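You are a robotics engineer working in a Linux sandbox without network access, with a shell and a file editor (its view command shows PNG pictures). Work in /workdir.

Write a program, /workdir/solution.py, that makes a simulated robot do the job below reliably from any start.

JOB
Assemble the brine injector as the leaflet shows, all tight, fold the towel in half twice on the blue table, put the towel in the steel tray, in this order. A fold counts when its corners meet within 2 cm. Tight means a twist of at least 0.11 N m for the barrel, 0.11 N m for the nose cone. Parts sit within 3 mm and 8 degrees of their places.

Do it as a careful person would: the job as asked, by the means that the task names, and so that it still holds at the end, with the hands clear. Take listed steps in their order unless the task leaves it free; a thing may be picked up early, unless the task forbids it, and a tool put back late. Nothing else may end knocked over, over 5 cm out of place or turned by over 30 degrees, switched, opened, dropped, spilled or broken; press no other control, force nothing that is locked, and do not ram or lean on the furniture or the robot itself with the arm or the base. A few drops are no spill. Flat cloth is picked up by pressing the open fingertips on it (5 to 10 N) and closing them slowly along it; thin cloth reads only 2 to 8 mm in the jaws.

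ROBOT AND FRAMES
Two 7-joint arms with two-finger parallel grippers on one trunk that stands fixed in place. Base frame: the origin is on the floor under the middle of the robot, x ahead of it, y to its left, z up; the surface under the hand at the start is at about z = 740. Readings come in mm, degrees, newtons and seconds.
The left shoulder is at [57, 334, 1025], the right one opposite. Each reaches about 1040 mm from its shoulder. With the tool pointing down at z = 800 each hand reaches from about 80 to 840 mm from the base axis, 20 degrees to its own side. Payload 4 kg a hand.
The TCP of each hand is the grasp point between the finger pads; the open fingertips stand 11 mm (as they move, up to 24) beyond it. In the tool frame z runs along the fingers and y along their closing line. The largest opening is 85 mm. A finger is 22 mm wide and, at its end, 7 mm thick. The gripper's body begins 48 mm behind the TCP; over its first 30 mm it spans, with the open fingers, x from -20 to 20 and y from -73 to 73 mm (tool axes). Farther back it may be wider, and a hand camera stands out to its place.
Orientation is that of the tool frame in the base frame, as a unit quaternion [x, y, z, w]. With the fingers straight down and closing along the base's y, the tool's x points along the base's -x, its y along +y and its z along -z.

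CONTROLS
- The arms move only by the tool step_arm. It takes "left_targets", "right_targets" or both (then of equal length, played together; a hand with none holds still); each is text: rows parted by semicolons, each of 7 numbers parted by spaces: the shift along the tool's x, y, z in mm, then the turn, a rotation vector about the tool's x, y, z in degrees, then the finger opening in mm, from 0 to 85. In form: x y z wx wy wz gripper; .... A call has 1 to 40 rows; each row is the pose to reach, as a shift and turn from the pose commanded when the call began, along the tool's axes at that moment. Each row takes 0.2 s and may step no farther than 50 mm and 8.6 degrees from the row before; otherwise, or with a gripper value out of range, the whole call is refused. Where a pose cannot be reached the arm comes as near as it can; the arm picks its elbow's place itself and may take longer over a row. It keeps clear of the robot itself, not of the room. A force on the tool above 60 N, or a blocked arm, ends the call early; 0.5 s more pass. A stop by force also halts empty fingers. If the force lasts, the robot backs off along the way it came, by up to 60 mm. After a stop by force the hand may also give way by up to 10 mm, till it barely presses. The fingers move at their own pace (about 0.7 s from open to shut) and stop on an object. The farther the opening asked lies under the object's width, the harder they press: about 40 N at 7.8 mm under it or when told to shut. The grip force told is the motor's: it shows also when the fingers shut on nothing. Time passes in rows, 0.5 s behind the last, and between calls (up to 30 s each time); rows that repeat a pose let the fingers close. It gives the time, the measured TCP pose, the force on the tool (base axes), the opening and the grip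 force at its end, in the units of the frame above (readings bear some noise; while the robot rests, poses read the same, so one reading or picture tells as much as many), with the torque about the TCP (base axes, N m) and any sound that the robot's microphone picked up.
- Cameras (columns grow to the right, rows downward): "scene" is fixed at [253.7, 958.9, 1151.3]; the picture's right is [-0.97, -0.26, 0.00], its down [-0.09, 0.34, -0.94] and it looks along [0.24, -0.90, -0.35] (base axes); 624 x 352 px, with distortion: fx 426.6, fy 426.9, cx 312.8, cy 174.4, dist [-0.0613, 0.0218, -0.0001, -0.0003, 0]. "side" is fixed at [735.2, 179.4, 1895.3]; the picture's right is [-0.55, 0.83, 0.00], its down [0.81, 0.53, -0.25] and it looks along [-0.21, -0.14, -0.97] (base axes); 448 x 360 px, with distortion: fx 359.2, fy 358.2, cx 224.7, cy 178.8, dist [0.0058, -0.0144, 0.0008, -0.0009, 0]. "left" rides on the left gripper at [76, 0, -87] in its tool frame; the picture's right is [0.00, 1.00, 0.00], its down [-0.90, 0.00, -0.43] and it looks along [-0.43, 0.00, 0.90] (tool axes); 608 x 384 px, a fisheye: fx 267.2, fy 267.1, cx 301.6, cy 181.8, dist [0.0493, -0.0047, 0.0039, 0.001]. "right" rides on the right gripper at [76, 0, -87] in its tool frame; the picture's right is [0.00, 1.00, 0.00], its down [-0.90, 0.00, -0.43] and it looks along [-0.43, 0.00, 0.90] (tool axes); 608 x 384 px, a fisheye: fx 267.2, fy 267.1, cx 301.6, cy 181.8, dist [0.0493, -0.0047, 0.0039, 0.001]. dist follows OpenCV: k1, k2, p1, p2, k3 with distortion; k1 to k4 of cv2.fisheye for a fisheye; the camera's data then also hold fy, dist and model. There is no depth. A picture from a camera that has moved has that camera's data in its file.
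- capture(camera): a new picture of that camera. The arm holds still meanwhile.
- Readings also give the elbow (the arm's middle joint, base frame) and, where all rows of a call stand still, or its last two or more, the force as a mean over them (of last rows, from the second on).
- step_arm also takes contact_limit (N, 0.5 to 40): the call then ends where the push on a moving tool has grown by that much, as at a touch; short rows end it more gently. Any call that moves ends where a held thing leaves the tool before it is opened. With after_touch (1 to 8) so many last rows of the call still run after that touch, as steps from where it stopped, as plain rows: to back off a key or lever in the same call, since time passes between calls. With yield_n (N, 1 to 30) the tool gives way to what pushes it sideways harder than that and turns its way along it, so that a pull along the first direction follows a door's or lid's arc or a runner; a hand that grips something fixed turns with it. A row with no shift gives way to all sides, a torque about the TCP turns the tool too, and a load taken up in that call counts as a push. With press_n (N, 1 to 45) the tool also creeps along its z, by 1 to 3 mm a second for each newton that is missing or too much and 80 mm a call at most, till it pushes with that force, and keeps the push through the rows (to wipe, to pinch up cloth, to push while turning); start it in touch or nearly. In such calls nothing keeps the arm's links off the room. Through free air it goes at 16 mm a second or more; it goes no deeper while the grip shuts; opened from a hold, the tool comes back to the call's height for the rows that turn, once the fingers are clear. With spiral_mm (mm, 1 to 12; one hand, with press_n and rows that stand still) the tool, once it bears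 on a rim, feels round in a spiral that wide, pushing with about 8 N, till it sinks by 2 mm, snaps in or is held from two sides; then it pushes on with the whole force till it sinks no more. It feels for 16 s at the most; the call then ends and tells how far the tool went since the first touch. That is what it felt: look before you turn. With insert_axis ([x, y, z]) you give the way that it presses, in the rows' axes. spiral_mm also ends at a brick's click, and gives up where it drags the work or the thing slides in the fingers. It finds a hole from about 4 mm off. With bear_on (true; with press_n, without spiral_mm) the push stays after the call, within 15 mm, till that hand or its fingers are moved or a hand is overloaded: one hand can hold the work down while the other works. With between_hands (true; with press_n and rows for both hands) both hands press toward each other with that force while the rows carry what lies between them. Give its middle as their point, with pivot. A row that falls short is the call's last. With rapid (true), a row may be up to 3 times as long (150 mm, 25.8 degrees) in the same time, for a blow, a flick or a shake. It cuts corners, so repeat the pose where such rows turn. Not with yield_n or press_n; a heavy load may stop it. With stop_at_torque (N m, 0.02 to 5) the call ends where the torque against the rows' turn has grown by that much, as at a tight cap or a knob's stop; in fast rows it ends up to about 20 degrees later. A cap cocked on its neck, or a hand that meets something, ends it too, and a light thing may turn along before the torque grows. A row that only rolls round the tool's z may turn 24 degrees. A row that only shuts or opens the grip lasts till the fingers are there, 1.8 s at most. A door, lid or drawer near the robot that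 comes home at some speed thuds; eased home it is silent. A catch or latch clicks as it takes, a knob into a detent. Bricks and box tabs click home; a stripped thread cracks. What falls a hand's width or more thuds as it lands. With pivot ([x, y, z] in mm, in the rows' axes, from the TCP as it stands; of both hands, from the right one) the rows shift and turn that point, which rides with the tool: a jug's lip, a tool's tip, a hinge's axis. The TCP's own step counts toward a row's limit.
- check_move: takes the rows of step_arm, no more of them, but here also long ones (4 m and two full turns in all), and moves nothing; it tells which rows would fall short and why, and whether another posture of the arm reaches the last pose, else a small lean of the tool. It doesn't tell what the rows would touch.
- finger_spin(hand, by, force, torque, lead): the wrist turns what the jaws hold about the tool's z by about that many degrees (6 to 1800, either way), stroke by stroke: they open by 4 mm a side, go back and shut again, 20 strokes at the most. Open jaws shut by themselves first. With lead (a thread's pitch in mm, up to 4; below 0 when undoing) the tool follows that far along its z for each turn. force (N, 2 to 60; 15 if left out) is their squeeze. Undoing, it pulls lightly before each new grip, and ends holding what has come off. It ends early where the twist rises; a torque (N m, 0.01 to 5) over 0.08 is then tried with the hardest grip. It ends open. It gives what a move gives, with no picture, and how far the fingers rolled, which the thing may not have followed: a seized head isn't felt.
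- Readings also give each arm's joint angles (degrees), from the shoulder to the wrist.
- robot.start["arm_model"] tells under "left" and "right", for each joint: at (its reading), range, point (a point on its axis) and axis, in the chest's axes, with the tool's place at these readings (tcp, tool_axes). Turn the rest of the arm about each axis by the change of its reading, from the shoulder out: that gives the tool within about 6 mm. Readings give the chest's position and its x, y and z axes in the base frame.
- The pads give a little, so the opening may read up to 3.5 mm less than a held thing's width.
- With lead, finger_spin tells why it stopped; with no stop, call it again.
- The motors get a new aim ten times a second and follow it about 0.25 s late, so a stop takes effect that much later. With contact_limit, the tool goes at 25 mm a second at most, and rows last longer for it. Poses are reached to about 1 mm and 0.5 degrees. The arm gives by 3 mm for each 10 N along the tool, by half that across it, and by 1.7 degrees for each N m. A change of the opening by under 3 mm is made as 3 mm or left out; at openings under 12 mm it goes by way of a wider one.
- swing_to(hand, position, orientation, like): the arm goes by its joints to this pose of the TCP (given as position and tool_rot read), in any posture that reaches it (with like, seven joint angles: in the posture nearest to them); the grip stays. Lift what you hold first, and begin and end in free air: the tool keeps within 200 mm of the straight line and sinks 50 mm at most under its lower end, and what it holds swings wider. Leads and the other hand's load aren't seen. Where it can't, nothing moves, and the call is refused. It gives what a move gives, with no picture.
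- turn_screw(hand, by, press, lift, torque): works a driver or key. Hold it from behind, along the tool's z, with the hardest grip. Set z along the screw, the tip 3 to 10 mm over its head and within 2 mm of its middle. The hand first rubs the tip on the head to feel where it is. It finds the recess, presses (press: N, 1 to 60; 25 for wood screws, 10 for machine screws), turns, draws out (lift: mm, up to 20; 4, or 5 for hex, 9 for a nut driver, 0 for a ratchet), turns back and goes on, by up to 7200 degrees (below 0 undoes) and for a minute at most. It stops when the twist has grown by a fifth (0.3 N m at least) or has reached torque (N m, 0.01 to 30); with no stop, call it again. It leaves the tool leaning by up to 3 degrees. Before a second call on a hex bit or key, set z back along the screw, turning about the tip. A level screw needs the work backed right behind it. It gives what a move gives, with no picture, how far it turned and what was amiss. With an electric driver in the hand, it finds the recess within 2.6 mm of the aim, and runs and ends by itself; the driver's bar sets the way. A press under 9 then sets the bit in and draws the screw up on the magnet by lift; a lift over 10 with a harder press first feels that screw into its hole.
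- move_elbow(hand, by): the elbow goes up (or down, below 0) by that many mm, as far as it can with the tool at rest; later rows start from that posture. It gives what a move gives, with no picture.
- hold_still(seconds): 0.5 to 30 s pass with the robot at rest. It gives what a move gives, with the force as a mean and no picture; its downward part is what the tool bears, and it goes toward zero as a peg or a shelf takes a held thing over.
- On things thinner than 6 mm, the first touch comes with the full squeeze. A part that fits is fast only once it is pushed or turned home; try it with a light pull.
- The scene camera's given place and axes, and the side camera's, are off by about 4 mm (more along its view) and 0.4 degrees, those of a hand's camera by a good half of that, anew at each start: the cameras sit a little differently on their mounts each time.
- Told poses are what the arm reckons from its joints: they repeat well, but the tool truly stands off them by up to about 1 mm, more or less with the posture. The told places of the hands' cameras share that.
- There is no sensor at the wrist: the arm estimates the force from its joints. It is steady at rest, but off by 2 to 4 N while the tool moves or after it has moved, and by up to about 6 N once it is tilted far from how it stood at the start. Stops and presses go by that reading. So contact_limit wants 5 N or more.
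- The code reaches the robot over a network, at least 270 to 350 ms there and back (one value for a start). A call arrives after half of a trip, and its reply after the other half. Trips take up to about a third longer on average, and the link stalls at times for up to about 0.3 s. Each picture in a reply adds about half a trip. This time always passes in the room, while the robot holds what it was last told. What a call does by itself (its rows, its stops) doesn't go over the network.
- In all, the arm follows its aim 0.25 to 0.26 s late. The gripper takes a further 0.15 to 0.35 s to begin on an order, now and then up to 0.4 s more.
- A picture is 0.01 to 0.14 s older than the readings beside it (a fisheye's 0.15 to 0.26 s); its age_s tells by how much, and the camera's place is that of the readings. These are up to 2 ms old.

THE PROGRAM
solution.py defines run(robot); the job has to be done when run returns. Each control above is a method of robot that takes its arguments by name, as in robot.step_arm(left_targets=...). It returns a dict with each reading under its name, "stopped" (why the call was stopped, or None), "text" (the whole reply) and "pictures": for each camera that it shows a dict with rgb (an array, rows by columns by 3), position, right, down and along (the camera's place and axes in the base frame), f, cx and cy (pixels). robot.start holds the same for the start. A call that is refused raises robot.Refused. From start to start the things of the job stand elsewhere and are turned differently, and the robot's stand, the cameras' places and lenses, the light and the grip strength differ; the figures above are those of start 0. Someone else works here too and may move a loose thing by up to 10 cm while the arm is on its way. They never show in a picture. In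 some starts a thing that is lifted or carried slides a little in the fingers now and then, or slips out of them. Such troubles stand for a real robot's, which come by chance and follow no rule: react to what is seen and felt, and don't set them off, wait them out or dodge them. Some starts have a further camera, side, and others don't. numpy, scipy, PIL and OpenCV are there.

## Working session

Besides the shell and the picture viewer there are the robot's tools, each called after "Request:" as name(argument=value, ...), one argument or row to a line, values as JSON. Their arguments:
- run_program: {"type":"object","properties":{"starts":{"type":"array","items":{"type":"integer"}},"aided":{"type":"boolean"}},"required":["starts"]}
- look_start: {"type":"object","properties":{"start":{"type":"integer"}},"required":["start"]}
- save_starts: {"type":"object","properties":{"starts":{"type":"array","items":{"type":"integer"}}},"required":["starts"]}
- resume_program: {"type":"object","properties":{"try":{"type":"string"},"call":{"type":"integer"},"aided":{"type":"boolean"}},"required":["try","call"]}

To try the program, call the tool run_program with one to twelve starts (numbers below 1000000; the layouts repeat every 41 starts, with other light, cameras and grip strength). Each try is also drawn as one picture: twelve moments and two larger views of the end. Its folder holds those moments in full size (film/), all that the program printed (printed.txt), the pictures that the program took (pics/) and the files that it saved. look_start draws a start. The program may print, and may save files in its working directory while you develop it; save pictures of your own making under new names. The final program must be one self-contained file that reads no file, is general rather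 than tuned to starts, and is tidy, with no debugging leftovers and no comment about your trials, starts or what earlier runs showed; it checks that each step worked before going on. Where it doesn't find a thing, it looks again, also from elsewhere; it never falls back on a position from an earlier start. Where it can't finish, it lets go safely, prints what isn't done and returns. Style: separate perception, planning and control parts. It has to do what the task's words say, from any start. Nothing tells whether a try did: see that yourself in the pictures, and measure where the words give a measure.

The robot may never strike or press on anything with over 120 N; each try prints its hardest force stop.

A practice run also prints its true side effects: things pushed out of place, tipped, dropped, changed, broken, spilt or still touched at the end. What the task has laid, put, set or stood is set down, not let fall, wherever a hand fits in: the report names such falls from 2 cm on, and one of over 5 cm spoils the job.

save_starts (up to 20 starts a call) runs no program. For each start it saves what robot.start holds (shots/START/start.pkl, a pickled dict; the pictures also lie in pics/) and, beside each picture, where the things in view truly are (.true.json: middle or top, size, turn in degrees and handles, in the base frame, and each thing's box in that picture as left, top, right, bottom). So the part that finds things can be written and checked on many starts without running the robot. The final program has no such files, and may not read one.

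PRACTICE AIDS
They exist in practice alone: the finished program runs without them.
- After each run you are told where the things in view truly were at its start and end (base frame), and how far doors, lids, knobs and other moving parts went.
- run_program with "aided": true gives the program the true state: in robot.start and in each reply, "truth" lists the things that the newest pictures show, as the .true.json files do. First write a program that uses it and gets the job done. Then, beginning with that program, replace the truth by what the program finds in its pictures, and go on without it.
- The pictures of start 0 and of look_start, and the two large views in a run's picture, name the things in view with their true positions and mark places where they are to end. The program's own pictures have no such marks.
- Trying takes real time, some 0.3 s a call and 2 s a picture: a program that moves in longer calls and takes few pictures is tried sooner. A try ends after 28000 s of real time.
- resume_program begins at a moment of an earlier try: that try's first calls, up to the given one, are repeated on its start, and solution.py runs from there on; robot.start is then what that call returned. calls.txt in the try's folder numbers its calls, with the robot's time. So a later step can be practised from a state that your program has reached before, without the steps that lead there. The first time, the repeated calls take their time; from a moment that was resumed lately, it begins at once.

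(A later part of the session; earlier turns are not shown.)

```bash
cd /workdir && awk '/^LOOK t=163/,0' runs/016_start22/log.txt | cut -c1-250 | head -150
```

```text
LOOK t=163 folds 0 area 0.91 rect 313 297 0 weaves [(47, [7, 7], [[0.6, 0.1], [0.8, 0.8]])] own [[396, -257, 1], [681, -259, 3], [666, 23, 6], [401, 36, 1]] open 0.87 top 17.0 gaps [265, 282, 285, 293, 389, 406] 
CORNERS [(0.88, [402.0, 36.0]), (0.88, [396.0, -255.0]), (0.71, [704.0, 29.0]), (0.51, [701.0, -268.0])]
PLAN 0.2s optcost 0.8 fold [] span 251 drop 308 lean 0 FLIP front -1 way 0 [('right', 0.5, [423.0, -234.0, 764.0], 0), ('left', 1.6, [430.0, 21.0, 766.0], 14)] nips [[423.0, -234.0], [430.0, 15.0]]
  #52 step_arm t=169.9 l [429.4  22.  836.4] F[ 0.5 -0.5  0.1] w42.5 r [ 422.9 -233.9  834.6] F[-0.3  1.3 -1.8] w42.5  rows 8 q59  
  #54 v008_left_pre.pkl
LIKE 0.9611749502098981
  #55 step_arm t=172.6 l [429.7  21.  775.2] F[ 1.4 -0.5 -0.1] w42.5 r [ 423.4 -234.9  773.9] F[-0.3  1.3 -0.5] w42.5  rows 5 q9  
  #56 step_arm t=187.2 l [430.1  17.3 767.1] F[ 0.3 -1.9  7. ] w2.2 r [ 423.8 -233.6  765.8] F[-1.4  2.3  6.9] w6.7 {'press_n': 7} rows 17 q1  
  #57 step_arm t=189.0 l [429.7  21.5 802.8] F[ 1.  -0.2  0.2] w2.2 r [ 423.3 -234.9  801.4] F[-0.7  1.4 -1.6] w2.2  rows 5 q6  
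DRAW 2 True [2.2, 2.2]
  #58 step_arm t=193.5 l [ 223.6    6.2 1109. ] F[0.7 0.8 0.2] w2.2 r [ 224.2 -253.2 1107.6] F[ 1.9  2.6 -0.5] w2.2  rows 18 q69  
DRAW 3 True [2.2, 2.2]
  #59 step_arm t=201.5 l [699.    5.3 776.2] F[ 0.3 -0.1  0.9] w2.2 r [ 699.7 -252.8  774.9] F[-1.1  3.6  0. ] w2.2  rows 36 q94  
DRAW 5 True [2.2, 2.2]
  #60 step_arm t=205.7 l [698.8   5.4 776.2] F[0.3 0.  0.9] w32.6 r [ 699.3 -253.6  775.6] F[-0.9  3.1 -0.7] w32.6  rows 2 q0  
  #61 step_arm t=210.1 l [698.2  19.8 829.9] F[ 0.3 -0.5 -0.4] w32.6 r [ 699.3 -253.6  831.1] F[-1.   1.7 -0.7] w32.6  rows 6 q5  
  #63 step_arm t=213.9 l [ 464.8  222.3 1060.4] F[ 0.3  0.  -0.1] w32.6 r [ 555.7 -181.4 1101.3] F[-0.7  2.7  1.5] w85.1  rows 10 q44  
  #64 v009_right_inspect0.pkl
LOOK t=214 folds 0 area 0.96 rect 328 299 0 weaves [(49, [7, 7], [[0.2, 0.0], [0.9, 0.9]])] own [[695, -276, 11], [403, -276, 1], [395, 17, 4], [691, 21, 6]] open 0.93 top 11.0 gaps [292, 293, 296, 297, 413, 419] 
CORNERS [(0.92, [394.0, 18.0]), (0.75, [401.0, -275.0]), (0.15, [702.0, -278.0]), (0.14, [706.0, 23.0])]
PLAN 1.9s optcost -19.4 fold [290. 175.] span 257 drop 155 lean 0 - front 0 way 0 [('right', 0.3, [567.0, -257.0, 764.0], 0), ('left', 0.4, [567.0, 0.0, 764.0], 0)] nips [[567.0, -257.0], [567.0, 0.0]]
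  #66 step_arm t=222.4 l [567.5   0.1 834.3] F[0.5 0.4 0.8] w50.3 r [ 567.8 -257.4  834.7] F[0.5 1.6 0.2] w50.3  rows 9 q40  
  #68 v010_left_pre.pkl
LIKE 0.9527139189107983
  #69 step_arm t=226.7 l [567.6   1.6 772.6] F[ 1.6 -0.7 -0.6] w50.3 r [ 567.2 -256.7  772.5] F[0.9 3.5 1.3] w50.3  rows 5 q7  
  #70 step_arm t=234.9 l [568.5   0.3 765.8] F[ 0.5 -0.3  7.3] w11.5 r [ 567.7 -256.2  765.4] F[0.  2.3 8.8] w2.2 {'press_n': 7} rows 18 q0  
  #71 step_arm t=236.2 l [568.6   0.4 766. ] F[ 0.5 -0.2  3.1] w11.5 r [ 567.6 -256.3  765.6] F[1.4 2.6 3.5] w2.2  rows 1 q0  
  #72 step_arm t=246.8 l [568.4   0.2 762.5] F[0.8 0.1 5.4] w50.0 r [ 567.6 -256.3  762.3] F[-0.6  2.3  4.7] w50.0 {'press_n': 5} rows 17 q0  
  #73 step_arm t=250.4 l [566.5  -0.1 815.2] F[ 0.2  0.7 -0.2] w50.0 r [ 567.1 -256.6  815.5] F[-0.8 -0.5 -0.9] w50.0  rows 6 q5  
  #75 step_arm t=254.1 l [ 467.4  221.6 1060.1] F[0.7 0.  0.2] w50.0 r [ 556.9 -181.6 1100.4] F[ 0.4  1.2 -1.8] w84.7  rows 9 q39  
  #76 v011_right_inspect0.pkl
LOOK t=254 folds 0 area 0.94 rect 323 298 0 weaves [(50, [8, 7], [[1.0, 0.2], [0.9, 0.9]])] own [[701, -270, 11], [411, -276, 1], [401, 15, 6], [685, 24, 6]] open 0.9 top 11.0 gaps [284, 290, 291, 294, 406, 413] 
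CORNERS [(0.94, [401.0, 17.0]), (0.78, [412.0, -277.0]), (0.15, [711.0, -271.0]), (0.14, [701.0, 28.0])]
PLAN 0.2s optcost 0.5 fold [] span 250 drop 308 lean 0 FLIP front 1 way 0 [('right', 0.5, [432.0, -256.0, 764.0], 0), ('left', 1.5, [429.0, -1.0, 766.0], 14)] nips [[432.0, -256.0], [429.0, -6.0]]
  #78 step_arm t=259.2 l [428.5   0.3 837.1] F[-0.9  0.6  0.6] w42.2 r [ 431.5 -255.5  834.3] F[-1.5  2.6 -0.7] w42.5  rows 8 q54  
  #80 v012_left_pre.pkl
LIKE 0.9599077765216841
  #81 step_arm t=263.2 l [428.4  -0.3 775.3] F[0.  0.5 0.3] w42.2 r [ 431.8 -255.7  773.3] F[0.9 2.8 1.2] w42.5  rows 5 q9  
  #82 step_arm t=269.6 l [429.7  -5.  766.9] F[ 0.6  0.6 11.1] w2.2 r [ 432.5 -255.   765.2] F[-1.   0.  11.5] w3.0 {'press_n': 10} rows 17 q1  
  #83 step_arm t=271.7 l [427.6   0.1 801. ] F[ 0.9 -1.3 -0.4] w2.2 r [ 431.5 -255.8  800.2] F[-0.9  2.1 -0.3] w3.0  rows 5 q5  
DRAW 2 True [3.0, 2.2]
  #84 step_arm t=276.4 l [ 224.5    4.  1109.8] F[ 0.5 -0.6 -0.2] w2.2 r [ 224.6 -251.7 1108.2] F[-0.4  2.3 -2.7] w3.0  rows 18 q67  
DRAW 3 True [3.0, 2.2]
  #85 step_arm t=314.5 l [698.5   3.3 775.4] F[-0.6 -0.8  2.3] w2.2 r [ 698.8 -252.   773. ] F[0.4 0.7 0.7] w3.0  rows 36 q95  
DRAW 5 True [3.0, 2.2]
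  #86 step_arm t=346.3 l [698.7   2.9 775.2] F[-0.1 -0.1  0.8] w32.6 r [ 698.7 -252.2  773.3] F[0.5 0.4 0.5] w31.4  rows 2 q0  
  #87 step_arm t=349.6 l [699.1  15.8 827.9] F[ 0.9 -0.7  0.4] w32.6 r [ 699.3 -252.   828.1] F[ 0.9  2.4 -1.9] w31.4  rows 6 q6  
  #89 step_arm t=353.3 l [ 465.1  223.6 1060.1] F[-0.3  0.1  0. ] w32.6 r [ 554.9 -181.9 1101.5] F[ 0.2  1.7 -0.7] w85.1  rows 10 q45  
  #90 v013_right_inspect0.pkl
LOOK t=353 folds 0 area 0.88 rect 305 297 0 weaves [(40, [6, 7], [[1.0, 0.0], [0.8, 0.7]])] own [[451, -323, 1], [673, -265, 2], [687, 19, 3], [399, -31, 1]] open 0.84 top 28.0 gaps [229, 284, 292, 296, 360, 415] 
CORNERS [(0.9, [400.0, -32.0]), (0.82, [449.0, -320.0]), (0.17, [714.0, 23.0]), (0.16, [724.0, -276.0])]
PLAN 1.7s optcost -20.0 fold [290. 175.] span 254 drop 155 lean 0 - front -170 way -90 [('left', 1.4, [580.0, -16.0, 766.0], 14), ('right', 2.2, [623.0, -266.0, 766.0], 14)] nips [[581.0, -22.0], [624.0, -272.0]]
  #92 step_arm t=363.1 l [579.5 -16.1 836.2] F[ 0.  -0.2  0.1] w50.3 r [ 623.6 -266.3  836.6] F[-0.2  3.3  0.1] w50.3  rows 22 q161  
  #94 v014_right_pre.pkl
LIKE 0.9542090175158798
  #95 step_arm t=366.7 l [579.4 -16.1 773.9] F[-0.2 -0.7  1.4] w50.3 r [ 623.  -266.5  775. ] F[-0.1  1.1 -0.2] w50.3  rows 5 q7  
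  #96 step_arm t=384.2 l [581.9 -19.4 767.7] F[ 1.2 -0.8  7.7] w5.9 r [ 624.6 -268.4  767.1] F[-2.2  1.7  6.5] w2.2 {'press_n': 7} rows 18 q1  
  #97 step_arm t=386.4 l [578.7 -15.3 802. ] F[ 1.3 -1.  -0.1] w3.0 r [ 622.8 -266.8  802.3] F[-1.8  0.4 -0.7] w2.2  rows 5 q5  
DRAW 2 True [3.0, 2.2]
  #98 step_arm t=392.8 l [416.1  71.9 956.7] F[ 1.6  1.  -0.3] w3.0 r [670.9  72.2 957.1] F[-0.1  3.  -0.6] w2.2  rows 22 q89  
DRAW 3 True [3.0, 2.2]
HANG own [[693, 79, 37], [691, 95, 55], [398, 83, 43], [408, 38, 45]] open 0.1 top 209.0 gaps [24, 46, 288, 288, 293, 295] 
  #100 step_arm t=432.2 l [ 416.3 -186.1  776. ] F[ 1.4  1.5 -0.1] w3.0 r [ 669.5 -187.3  776.1] F[-1.8  2.   0.9] w2.2  rows 21 q51  
DRAW 5 True [3.0, 2.2]
  #101 step_arm t=435.6 l [ 416.1 -186.1  775.9] F[ 0.9  1.6 -0.1] w31.8 r [ 669.9 -186.7  776.3] F[-1.7  1.  -0.3] w32.6  rows 2 q0  
  #102 step_arm t=437.9 l [ 402.8 -186.6  829.4] F[ 0.5  0.  -0.1] w31.8 r [ 656.6 -187.1  829.9] F[1.  1.7 0.5] w32.6  rows 6 q5  
  #104 step_arm t=443.0 l [ 458.6  228.3 1060. ] F[-0.1 -0.6 -0.3] w31.8 r [ 549.   -66.3 1021.4] F[-1.9  3.  -0.4] w85.1  rows 17 q86  
  #105 v015_right_inspect1.pkl
LOOK t=443 folds 1 area 0.50 rect 178 299 7 weaves [(21, [3, 7], [[0.1, 0.5], [0.4, 0.4]])] own [[691, -38, 7], [691, -55, 18], [398, -44, 3], [395, -48, 1]] open 0.48 top 27.0 gaps [5, 20, 293, 293, 296, 296] 
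PRINT fold 1  seen True true 17 in 0.00
PLAN 1.5s optcost 2.0 fold [175. 145.] span 139 drop 110 lean 0 - front -0 way 0 [('right', 0.4, [547.0, -195.0, 764.0], 0), ('left', 2.0, [547.0, -50.0, 766.0], 14)] nips [[547.0, -195.0], [547.0, -56.0]]
  #107 step_arm t=450.2 l [547.7 -29.6 835.5] F[ 0.1 -0.2  0.5] w79.9 r [ 546.8 -216.1  834.3] F[-0.8  0.8  0.7] w79.9  rows 13 q96  
  #109 v016_left_pre.pkl
LIKE 0.9065864719299997
  #110 step_arm t=453.7 l [547.2 -50.1 765.7] F[-0.6 -0.8  0.3] w79.9 r [ 546.8 -195.4  763.6] F[-1.2  2.  -0.6] w80.3  rows 5 q8  
  #111 step_arm t=460.4 l [552.9 -55.1 766.4] F[ 0.6 -0.4  1.1] w43.7 r [ 552.9 -194.3  764.2] F[-1.4  2.3  4.5] w42.5 {'press_n': 10} rows 23 q1 stopped in row 15 (left hand): the held thing left the tool; the commanded pose is now the measured one 
  #112 step_arm t=463.1 l [553.1 -55.7 769.5] F[ 0.6 -0.7  1.3] w3.7 r [ 553.4 -194.1  767. ] F[0.1 1.2 2.4] w4.8  rows 1 q0  
  #113 step_arm t=474.5 l [541.9 -55.5 756.3] F[0.1 0.2 5.1] w81.0 r [ 541.  -194.5  755.3] F[0.3 2.1 2.9] w80.3 {'press_n': 5} rows 23 q2  
  #114 step_arm t=476.8 l [541.7 -41.9 807.7] F[ 0.  -0.4  1.2] w80.3 r [ 541.2 -194.8  810.3] F[ 0.1  0.1 -0.8] w80.3  rows 6 q7  
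  #116 step_arm t=480.7 l [ 454.8  225.4 1059. ] F[1.  0.  0.3] w80.3 r [ 545.5  -68.5 1020.3] F[ 0.1 -0.5 -1. ] w85.1  rows 10 q45  
  #117 v017_right_inspect1.pkl
LOOK t=481 folds 1 area 0.50 rect 178 297 6 weaves [(21, [3, 7], [[1.0, 0.2], [0.1, 0.4]])] own [[689, -43, 6], [686, -57, 18], [399, -46, 3], [393, -49, 1]] open 0.47 top 28.0 gaps [7, 18, 287, 290, 293, 296] 
PRINT fold 1  seen True true 14 in 0.00
PLAN 0.6s optcost 3.2 fold [175. 145.] span 139 drop 110 lean 0 - front -0 way 0 [('right', 0.4, [542.0, -199.0, 764.0], 0), ('left', 1.6, [543.0, -54.0, 766.0], 14)] nips [[542.0, -199.0], [543.0, -60.0]]
  #119 step_arm t=485.6 l [542.2 -34.2 835.4] F[ 0.5 -0.3 -0.2] w80.3 r [ 542.2 -220.1  834.6] F[-1.   0.2  0.4] w80.3  rows 9 q43  
  #121 v018_left_pre.pkl
LIKE 0.9110253058912752
  #122 step_arm t=489.7 l [542.  -54.9 765.8] F[ 0.6 -1.2  0.5] w80.3 r [ 541.9 -199.2  764.6] F[-1.4  0.2 -0.7] w80.3  rows 5 q8  
  #123 step_arm t=495.2 l [551.7 -60.8 767.3] F[ 0.5 -0.2  2.5] w35.9 r [ 551.8 -198.5  764.8] F[0.4 0.3 1.6] w43.7 {'press_n': 13} rows 23 q1 stopped in row 16 (right hand): the held thing left the tool; the commanded pose is now the measured one 
  #124 step_arm t=497.2 l [551.3 -61.3 769.7] F[0.4 0.1 2.3] w4.4 r [ 551.3 -198.8  767.4] F[-0.7 -1.   1.5] w4.1  rows 1 q0  
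  #125 step_arm t=508.1 l [539.4 -60.8 756.7] F[ 0.2 -0.8  5.2] w81.0 r [ 539.4 -197.9  755.1] F[ 1.6 -0.5  2.9] w81.0 {'press_n': 5} rows 23 q2  
TIMEUP
PRINT time up
```

```bash
cd /workdir && awk '/^LOOK t=155/,/^LOOK t=233/' runs/016_start40/log.txt | cut -c1-270 | head -40; echo; awk '/^LOOK t=111/,/^LOOK t=175/' runs/016_start79/log.txt | cut -c1-270 | head -40
```

```text
LOOK t=155 folds 0 area 0.60 rect 167 282 0 weaves [(27, [5, 7], [[0.9, 0.0], [0.7, 0.3]])] own [[619, -157, 1], [686, -290, 1], [473, -92, 1], [751, 84, 2]] open 0.58 top 25.0 gaps [148, 159, 274, 290, 329, 379] 
CORNERS [(0.85, [475.0, -89.0]), (0.83, [750.0, 85.0]), (0.7, [686.0, -279.0]), (0.15, [752.0, -213.0])]
PLAN 0.2s optcost 2.1 fold [] span 248 drop 308 lean 0 FLIP front 48 way 0 [('right', 2.2, [690.0, -253.0, 764.0], 0), ('left', 0.7, [511.0, -90.0, 764.0], 0)] nips [[690.0, -253.0], [511.0, -90.0]]
  #58 step_arm t=160.4 l [510.9 -89.4 833.8] F[ 0.7 -0.2 -0.2] w42.0 r [ 689.9 -253.6  834.5] F[-0.9 -1.8  1.1] w42.0  rows 11 q78  
  #60 v010_left_pre.pkl
LIKE 0.9768264329922687
  #61 step_arm t=163.3 l [511.1 -90.2 774.1] F[ 0.7 -0.2 -0.9] w42.0 r [ 689.2 -252.6  773.1] F[ 0.3  0.1 -0.1] w42.0  rows 5 q7  
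  #62 step_arm t=173.0 l [513.2 -92.9 765.5] F[-1.7  0.5 12.4] w5.5 r [ 692.2 -253.5  766.3] F[-2.6 -2.6 11.6] w2.4 {'press_n': 13} rows 17 q1  
  #63 step_arm t=174.8 l [509.8 -87.  792.7] F[ 0.2  0.1 -1.6] w2.4 r [ 687.2 -252.8  795.5] F[-0.8 -0.4 -0.4] w2.4  rows 5 q4  
DRAW 2 False [2.4, 2.4]
  #64 step_arm t=176.3 l [512.9 -92.8 768.4] F[-0.1 -0.5 -1.7] w2.4 r [ 692.7 -253.2  768.7] F[-0.9 -0.4  0.7] w2.4  rows 3 q4  
  #65 step_arm t=185.2 l [513.5 -93.7 763.5] F[-0.2 -0.8  4.4] w42.8 r [ 693.1 -253.   764.7] F[ 0.4 -2.   5.8] w42.0 {'press_n': 5} rows 15 q0  
  #66 step_arm t=189.3 l [513.1 -93.3 814.7] F[ 0.5  0.7 -0.7] w42.4 r [ 692.7 -252.6  815.7] F[-0.7 -1.4  0.2] w41.5  rows 6 q5  
  #68 step_arm t=193.5 l [ 468.5  264.8 1059.8] F[-0.1 -1.1 -0.9] w42.4 r [ 633.9  -85.4 1101.1] F[ 0.5 -1.4  0.4] w85.2  rows 11 q39  
  #69 v011_right_inspect0.pkl
LOOK t=194 folds 0 area 0.60 rect 170 286 0 weaves [(27, [5, 7], [[0.9, 0.0], [0.7, 0.3]])] own [[618, -158, 1], [694, -293, 1], [480, -96, 1], [742, 86, 2]] open 0.58 top 25.0 gaps [151, 154, 273, 290, 319, 382] 
CORNERS [(0.89, [483.0, -92.0]), (0.84, [742.0, 89.0]), (0.61, [693.0, -280.0]), (0.18, [755.0, -219.0])]
PLAN 1.6s optcost 23.0 fold [] span 248 drop 308 lean 0 - front 48 way 0 [('right', 3.9, [691.0, -253.0, 766.0], 14), ('left', 0.4, [514.0, -94.0, 764.0], 0)] nips [[695.0, -257.0], [514.0, -94.0]]
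  #71 step_arm t=201.4 l [514.4 -94.6 834.4] F[-0.1 -0.4 -2.6] w42.4 r [ 691.  -253.1  836.3] F[ 0.1 -1.4 -0.2] w42.0  rows 11 q39  
  #73 v012_left_pre.pkl
LIKE 0.9731084166730533
  #74 step_arm t=205.1 l [513.9 -93.7 773.6] F[ 0.8 -0.3 -1.6] w42.4 r [ 690.7 -253.5  775.6] F[-2.7 -1.9 -0.3] w42.0  rows 5 q7  
  #75 step_arm t=216.0 l [516.7 -96.8 765.6] F[-0.7 -0.3 14. ] w6.5 r [ 699.2 -255.7  767.8] F[ 0.4  0.  13.5] w6.0 {'press_n': 13} rows 17 q1  
  #76 step_arm t=219.2 l [512.4 -91.3 792.8] F[-0.9  0.8 -2. ] w2.4 r [ 687.3 -254.3  794.8] F[-0.5 -1.1  0.8] w2.4  rows 5 q4  
DRAW 2 False [2.4, 2.4]
  #77 step_arm t=220.9 l [516.7 -96.9 768.4] F[ 0.6  1.2 -0.7] w2.4 r [ 699.8 -256.1  771.5] F[ 0.7 -2.2  1.8] w2.4  rows 3 q4  
  #78 step_arm t=226.3 l [517.4 -98.2 763.8] F[-1.2 -0.6  5.2] w42.0 r [ 699.6 -256.4  766. ] F[-2.9 -1.5  4.9] w42.4 {'press_n': 5} rows 15 q0  
  #79 step_arm t=228.6 l [515.9 -97.1 814.9] F[-0.2  0.8 -1.7] w41.5 r [ 688.8 -248.3  816.8] F[ 0.1 -2.2 -1. ] w42.4  rows 6 q5  
  #81 step_arm t=233.4 l [ 468.9  262.2 1058.9] F[ 0.4  0.4 -1.1] w41.5 r [ 636.7  -86.4 1100.1] F[-1.1 -1.3  2. ] w85.2  rows 11 q44  
  #82 v013_right_inspect0.pkl
LOOK t=233 folds 0 area 0.60 rect 286 170 0 weaves [(28, [6, 7], [[0.9, 0.0], [0.6, 0.3]])] own [[616, -160, 1], [704, -295, 1], [479, -104, 1], [742, 85, 3]] open 0.58 top 26.0 gaps [148, 161, 275, 295, 323, 381] 

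LOOK t=111 folds 0 area 0.49 rect 212 274 0 weaves [(14, [4, 5], [[0.5, 0.0], [0.6, 0.0]])] own [[603, -141, 1], [679, -262, 15], [464, -132, 1], [714, -5, 2]] open 0.46 top 44.0 gaps [139, 143, 175, 251, 259, 280] 
CORNERS [(0.96, [466.0, -131.0]), (0.2, [703.0, -240.0]), (0.17, [704.0, 7.0]), (0.16, [666.0, 40.0])]
PLAN 1.1s optcost 25.5 fold [] span -213 drop 305 lean 30 - front -51 way 0 [('right', 1.1, [510.0, -137.0, 764.0], 0), ('left', 2.0, [677.0, 2.0, 766.0], 14)] nips [[510.0, -137.0], [677.0, -4.0]]
  #44 step_arm t=117.6 l [676.8   2.  835.7] F[-0.2  1.2  0.3] w42.0 r [ 509.8 -137.5  834.1] F[-0.5  1.   0. ] w42.4  rows 13 q91  
  #46 v009_left_pre.pkl
LIKE 0.8791668969592931
  #47 step_arm t=120.4 l [676.9   1.6 775.3] F[-1.   0.5  1.3] w42.0 r [ 509.9 -136.3  773.9] F[0.  0.6 1.7] w42.4  rows 5 q8  
  #48 step_arm t=125.3 l [680.5  -4.3 766.4] F[ 0.   0.  10.2] w2.8 r [ 511.2 -135.1  765.3] F[-1.4  0.3 10.3] w1.2 {'press_n': 10} rows 17 q1  
  #49 step_arm t=127.2 l [673.4   2.7 797.3] F[-1.6 -2.  -1.1] w2.8 r [ 509.8 -138.2  799.1] F[ 2.4  2.  -0.5] w0.8  rows 5 q4  
DRAW 2 False [0.8, 2.8]
  #50 step_arm t=128.1 l [675.3   2.7 791.1] F[-1.  -1.5 -0.6] w2.8 r [ 508.9 -137.8  792.9] F[1.5 0.7 1.1] w0.0  rows 4 q0 stopped in row 1 (right hand): the held thing left the tool; the commanded pose is now the measured one 
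  #51 step_arm t=133.6 l [675.   -4.4 764.2] F[ 0.1 -0.3  5.2] w42.0 r [ 509.3 -137.6  763.7] F[1.3 2.  4.9] w42.8 {'press_n': 5} rows 15 q4  
  #52 step_arm t=135.7 l [675.5   8.8 814.2] F[-0.4  0.2 -0.5] w42.0 r [ 509.1 -137.7  817. ] F[ 0.2 -0.2 -1.3] w42.4  rows 6 q7  
  #54 step_arm t=139.8 l [ 470.1  217.2 1060.2] F[-0.4 -1.3  2.1] w42.0 r [ 592.5 -132.2 1099.5] F[-0.4  0.4 -0.6] w85.2  rows 14 q90  
  #55 v010_right_inspect0.pkl
LOOK t=140 folds 0 area 0.53 rect 263 234 0 weaves [(16, [4, 5], [[0.5, 0.0], [0.6, 0.0]])] own [[603, -138, 1], [663, -242, 20], [446, -106, 1], [712, -9, 2]] open 0.5 top 43.0 gaps [121, 160, 168, 238, 256, 283] 
CORNERS [(0.97, [447.0, -105.0]), (0.2, [712.0, -190.0]), (0.18, [641.0, -268.0]), (0.17, [670.0, 46.0])]
PLAN 0.5s optcost 25.1 fold [] span -215 drop 305 lean 30 - front -60 way 0 [('right', 0.6, [492.0, -113.0, 764.0], 0), ('left', 2.9, [677.0, 2.0, 766.0], 14)] nips [[492.0, -113.0], [677.0, -4.0]]
  #57 step_arm t=148.7 l [676.5   1.8 836.4] F[-2.2 -0.3 -0.8] w42.0 r [ 491.2 -113.8  834. ] F[ 0.7 -1.2  0.2] w42.4  rows 26 q171  
  #59 v011_left_pre.pkl
LIKE 0.7013980728230917
  #60 step_arm t=151.5 l [676.7   2.  775.3] F[-0.8 -0.3  0.5] w42.0 r [ 491.4 -113.4  773.2] F[0.7 0.4 1.1] w42.4  rows 5 q7  
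  #61 step_arm t=161.0 l [678.5  -7.1 766.3] F[-2.2  0.1 12.7] w7.2 r [ 493.1 -110.6  765.3] F[-0.9  2.4 14.2] w0.0 {'press_n': 13} rows 17 q1  
  #62 step_arm t=162.4 l [675.3   2.9 786.4] F[-0.5 -0.1 -1.2] w3.2 r [ 490.3 -115.2  787.7] F[-0.9  1.1 -0.4] w0.0  rows 5 q3 stopped in row 4 (right hand): the held thing left the tool; the commanded pose is now the measured one 
DRAW 2 False [0.0, 3.2]
  #63 step_arm t=163.8 l [678.7  -6.7 768.9] F[-2.3  0.1  0.1] w3.2 r [ 492.6 -110.1  768.1] F[-0.5  0.6  0.9] w0.0  rows 3 q3  
  #64 step_arm t=168.9 l [679.5  -8.4 764.4] F[-1.5 -0.3  5.8] w42.0 r [ 493.4 -110.2  763.9] F[1.  0.7 5.4] w42.0 {'press_n': 5} rows 15 q0  
  #65 step_arm t=171.0 l [679.2   4.9 813.2] F[-0.2  0.8 -1.4] w42.0 r [ 493.1 -110.4  816. ] F[ 1.1  0.4 -1.5] w42.0  rows 6 q6  
  #67 step_arm t=174.9 l [ 468.5  223.4 1059.3] F[-0.8  0.1  0.1] w42.0 r [ 576.9 -125.9 1100.9] F[ 0.9 -1.  -0.4] w85.2  rows 12 q55  
  #68 v012_right_inspect0.pkl
LOOK t=175 folds 0 area 0.60 rect 268 264 0 weaves [(19, [4, 5], [[0.8, 0.0], [0.6, 0.0]]), (1, [1, 1], [[0.2, 0.0], [0.0, 0.2]])] own [[606, -136, 1], [613, -284, 36], [436, -81, 1], [704, -7, 3]] open 0.56 top 39.0 gaps [152, 162, 178, 271, 278, 293] 
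```

```bash
cd /workdir && cat src/i_control.py; cat tmp/tv5.py
```

```text
# ---------------------------------------------------------------------------
# Control: moves and pictures
# ---------------------------------------------------------------------------

class Trouble(Exception):
    """A step did not go as planned; it may be tried again."""


class Blocked(Trouble):
    """A move was not begun, for want of a way."""


class Bump(Trouble):
    """An arm met something on its way."""


class Slip(Trouble):
    """What a hand held has left it."""


class Failure(Exception):
    """The job can't go on."""


class Rig:
    """The robot, with its two arms and what is known of the things round it."""

    def __init__(self, robot):
        self.robot, self.reply = robot, robot.start
        self.left, self.right = self.arms = Arm(robot.start, "left"), Arm(robot.start, "right")
        self.things = {"table": TABLE}
        self.planner = Planner(self.arms, self.things)
        self.table_colours, self.clicks = {}, 0
        self.chance = np.random.default_rng(0)

    def call(self, control, goals=(), **arguments):
        """Use one of the robot's controls. Returns why it was stopped, or None."""
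        try:
            self.reply = getattr(self.robot, control)(**arguments)
        except self.robot.Refused as refusal:
            raise Blocked(f"{control} was refused: {refusal}") from None
        self.clicks += bool(re.search("heard:.*(click|snap)", self.reply["text"]))
        for arm in self.arms:
            arm.read(self.reply)
            aim = goals[arm].towards(arm.pose, 0.4) if arm in goals else arm.aim
            arm.aim = arm.pose if self.reply["stopped"] or max(aim.gap(arm.pose)) > 1.2 else aim
        for arm in self.arms:
            if arm.load and (arm.width < 2 or "left the tool" in str(self.reply["stopped"])):
                arm.load = None
                raise Slip(f"the {arm.name} hand lost what it held")
        return self.reply["stopped"]

    def view(self, arm, picture):
        view = View(picture, self.table_colours.get(arm.name))
        self.table_colours.setdefault(arm.name, view.table_colour)
        view.pose = view.pose @ arm.mount
        view.hiding = [Body(hand_shape(a.width), a.pose) for a in self.arms]
        return view

    def look(self, arm):
        return self.view(arm, self.robot.capture(camera=arm.name)["pictures"][arm.name])

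    @contextlib.contextmanager
    def avoiding(self, body):
        """Keep the arms out of a room whose contents are not known yet."""
        self.things["unknown"] = body
        try:
            yield
        finally:
            del self.things["unknown"]

    @staticmethod
    def rows(arm, track):
        steps = [(arm.aim.inverse() @ pose, opening) for pose, opening in track]
        return "; ".join(" ".join(f"{value:.2f}" for value in (*step.p, *rotvec(step.R), opening)) for step, opening in steps)

    def play(self, tracks, **options):
        """Run rows of (pose, opening), given for each arm that moves. Returns why they were stopped, or None."""
        for first in range(0, len(next(iter(tracks.values()))), 40):
            targets, goals = {}, {}
            for arm, track in tracks.items():
                targets[arm.name + "_targets"] = self.rows(arm, track[first:first + 40])
                goals[arm], arm.opening = track[first:first + 40][-1]
            stopped = self.call("step_arm", goals, **targets, **options)
            if stopped:
                return stopped
        return None

    def in_reach(self, tracks):
        targets = {arm.name + "_targets": self.rows(arm, track[::-math.ceil(len(track) / 40)][::-1]) for arm, track in tracks.items()}
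        try:
            text = self.robot.check_move(**targets)["text"]
        except self.robot.Refused:
            return False
        return "every row is in reach" in text and "fall short" not in text

    def glide(self, ways, openings):
        """Run each arm through its rows of (pose, joints), if they are in reach; tells whether it was done."""
        tracks = {arm: [(pose, openings.get(arm, arm.opening) if i > len(way) - 4 else arm.opening)
                        for i, (pose, _) in enumerate(way + way[-1:])] for arm, way in ways.items()}
        if not self.in_reach(tracks):
            return False
        stopped = self.play(tracks)
        if stopped:
            raise Bump(f"an arm was stopped on its way: {stopped}")
        return all(max(arm.pose.gap(way[-1][0])) < 5 for arm, way in ways.items())

    def follow(self, paths, step=35.0, rest=1, **options):
        """Move each arm on straight lines through the poses of its path, all in the same time."""
        paths = {arm: [arm.aim, *path] for arm, path in paths.items()}
        counts = paces(paths.values(), step, 7.5)
        return self.play({arm: [(pose, arm.opening) for pose in through(path, counts) + path[-1:] * rest]
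                          for arm, path in paths.items()}, **options)

    def line(self, arm, *path, **options):
        return self.follow({arm: path}, **options)

    def feel(self, arm, goal, step=1.5, limit=6.0):
        """Move slowly towards the goal; tells whether something was touched on the way."""
        return bool(self.line(arm, goal, step=step, rest=0, contact_limit=limit)) or norm(goal.p - arm.pose.p) > 2.5

    def creep(self, arm, goal, slow=8.0):
        """The same over a longer way, only the last of it slowly."""
        return self.feel(arm, goal.shifted(slow * unit(arm.pose.p - goal.p)), 5, 8) or self.feel(arm, goal)

    def set_opening(self, arm, opening, pace=85.0):
        count = max(1, math.ceil(abs(opening - arm.width) / pace))
        self.play({arm: [(arm.aim, value) for value in np.linspace(min(arm.width, 85), opening, count + 1)[1:]]})

    def travel(self, arm, goal, opening):
        """Go through free air to a (pose, joints), round whatever is known to stand in the way; tells whether it was done."""
        for detour in (0, 0, 1, 2.5):
            stops, before = self.planner.route(arm, *goal, detour), arm.pose
            if stops is None:
                return False
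            rows = self.planner.rows_for(arm, stops)
            if rows and self.glide({arm: rows}, {arm: opening}):
                return True
            if arm.pose is before and self.swing(arm, stops):
                if abs(opening - arm.opening) > 2:
                    self.set_opening(arm, opening)
                return True
        return False

    def swing(self, arm, stops):
        """Go by the joints through these stops; tells whether the robot took them all."""
        for pose, joints in stops:
            try:
                if max(arm.pose.gap(pose)) > 0.3 and self.call(
                        "swing_to", {arm: pose}, hand=arm.name, position=pose.p.tolist(), like=joints.tolist(),
                        orientation=Rotation.from_matrix(pose.R).as_quat().tolist()):
                    raise Bump(f"the {arm.name} arm was stopped on its way: {self.reply['stopped']}")
            except Blocked:
                return False
        return True

    def travel_both(self, goals, openings):
        """Take both arms to their (pose, joints), at once or in an order that leaves each a way; tells whether it was done."""
        rows = self.planner.rows_for_both(goals)
        if rows and self.glide(rows, openings):
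            return True

        def leeway(arm):
            return apart(arm.bulk(*zip(goals[arm]), 85), self.other(arm).claimed()[None])[0]

        for first, second in itertools.permutations(sorted(self.arms, key=leeway, reverse=True)):
            with first.imagined(*goals[first]):
                possible = self.planner.route(second, *goals[second])
            if possible and all(self.travel(arm, goals[arm], openings.get(arm, arm.opening)) for arm in (first, second)):
                return True
        return False

    def other(self, arm):
        return self.right if arm is self.left else self.left

    def choices(self, arm, poses, costs=0.0):
        """The cheapest few of these poses as (pose, joints), wherever the other arm is now."""
        return Planner([arm], self.things).choices(arm, poses, costs)

    def lead(self, arm, goals, opening, places, ahead=(), stay=False):
        """Take an arm to the first of these (pose, joints) that it gets to, and the other to one of its places.

        The places, poses with their costs, keep clear of the stops ahead too. With stay it moves only if it has to."""
        other = self.other(arm)
        for goal in goals:
            with arm.imagined(*goal, ahead):
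                free = stay and apart(arm.claimed()[None], other.claimed()[None])[0] > 25
            if free and self.travel(arm, goal, opening):
                return
            with arm.imagined(*goal, ahead):
                spots = self.planner.choices(other, *places, 25)
            if any(self.travel_both({arm: goal, other: spot}, {arm: opening}) for spot in spots):
                return
        raise Blocked(f"the {arm.name} arm has no way to where it is needed")

    def aside(self, arm, spot):
        """Places for an idle arm, out of the way to a spot and out of its picture."""
        side, yaw = arm.kinematics.outward, bearing(-arm.pose.R[:, 0] + arm.pose.R[:, 2])
        places = lattice((-90, -170, -260), (350, 420, 500), (1060, 1110), range(-90, 91, 30))
        x, y = np.clip(spot[0], 420, 560), side * np.clip(side * spot[1], -330, 200)
        poses = [Pose(vec(x + dx, y + side * dy, z), down(yaw + dyaw)) for dx, dy, z, dyaw in places]
        return poses, np.abs(places - places[3]).sum(1) / 150

    def let_go(self):
        """Lower whatever is still held till it bears on something, open the fingers and raise them."""
        for arm in self.arms:
            with contextlib.suppress(Trouble):
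                if arm.opening == 0 and arm.width > 0.9:
                    self.feel(arm, arm.pose.shifted((TABLE_Z + 25 - arm.pose.p[2]) * Z), 4)
                    arm.load = None
                    self.set_opening(arm, min(arm.width + 12, 85), 4)
                if arm.pose.p[2] < TABLE_Z + 280:
                    drawn_back = arm.pose @ Pose(-45 * Z)
                    self.line(arm, drawn_back, drawn_back.shifted(60 * Z), step=5, contact_limit=10)
import sys; sys.path.insert(0,'tools')
from common import *
import re,ast
ims=[]; size=int(os.environ.get('S',390)); cols=int(os.environ.get('C',4)); half=int(os.environ.get('H',215))
for a in sys.argv[1:]:
    run,s,n=a.split(':'); looks=[]; last=None
    for l in open('/workdir/runs/%03d_start%s/log.txt'%(int(run),s)):
        m=re.search(r'(v\d+_\w+_inspect\d.pkl)',l)
        if m: last=m[1]
        if l.startswith('LOOK'): looks.append([last,[],'',re.search(r't=\d+',l)[0]])
        if l.startswith('PLAN'): looks[-1][1]=ast.literal_eval(l.split('nips ')[1].strip()); looks[-1][2]=re.search(r'way \S+',l)[0]
        if l.startswith('DRAW 2'): looks[-1][2]+=l.strip()[6:]
    for f,nips,txt,tt in (looks if n=='*' else [looks[int(i)] for i in n.split(',')]):
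        v=loadv('/workdir/runs/%03d_start%s/'%(int(run),s)+f); t=v.truth['towel']; c=np.array(t['centre']); k=size/(2*half)
        im=np.ascontiguousarray(gam(rectify(v,vec(c[0]+half,c[1]+half,742),-Y,-X,2*half,2*half,k),0.9)[:size,:size,::-1])
        q=lambda p:(int((c[1]+half-p[1])*k),int((c[0]+half-p[0])*k))
        for i,p in enumerate(t['own_corners']):
            pp=v.on_level(v.project(np.array(p,float)),742); cv2.circle(im,q(pp),4,(0,0,0),1); cv2.putText(im,'%s%d'%('ABCD'[i],p[2]-740),(q(pp)[0]+5,q(pp)[1]-4),0,0.45,(0,0,0))
        for p,col in zip(nips,((0,160,0),(255,0,0))): cv2.circle(im,q(p),int(21*k),col,2); cv2.circle(im,q(p),2,col,-1)
        ims.append(label(label(im,'%s:%s %s'%(run,s,tt)),txt,size-5))
sheet(ims,cols)
```

```bash
cd /workdir && rm -f tmp/a.png; S=300 C=6 H=230 python tmp/tv5.py 16:7:0,1,2,3,4,5 16:63:0,1,2,3,4,5 16:48:0,1,2,3,4,5 16:79:0,1,2,3,4,5 16:40:0,1,2,3 16:38:2,3
```

```text
(no output)
```

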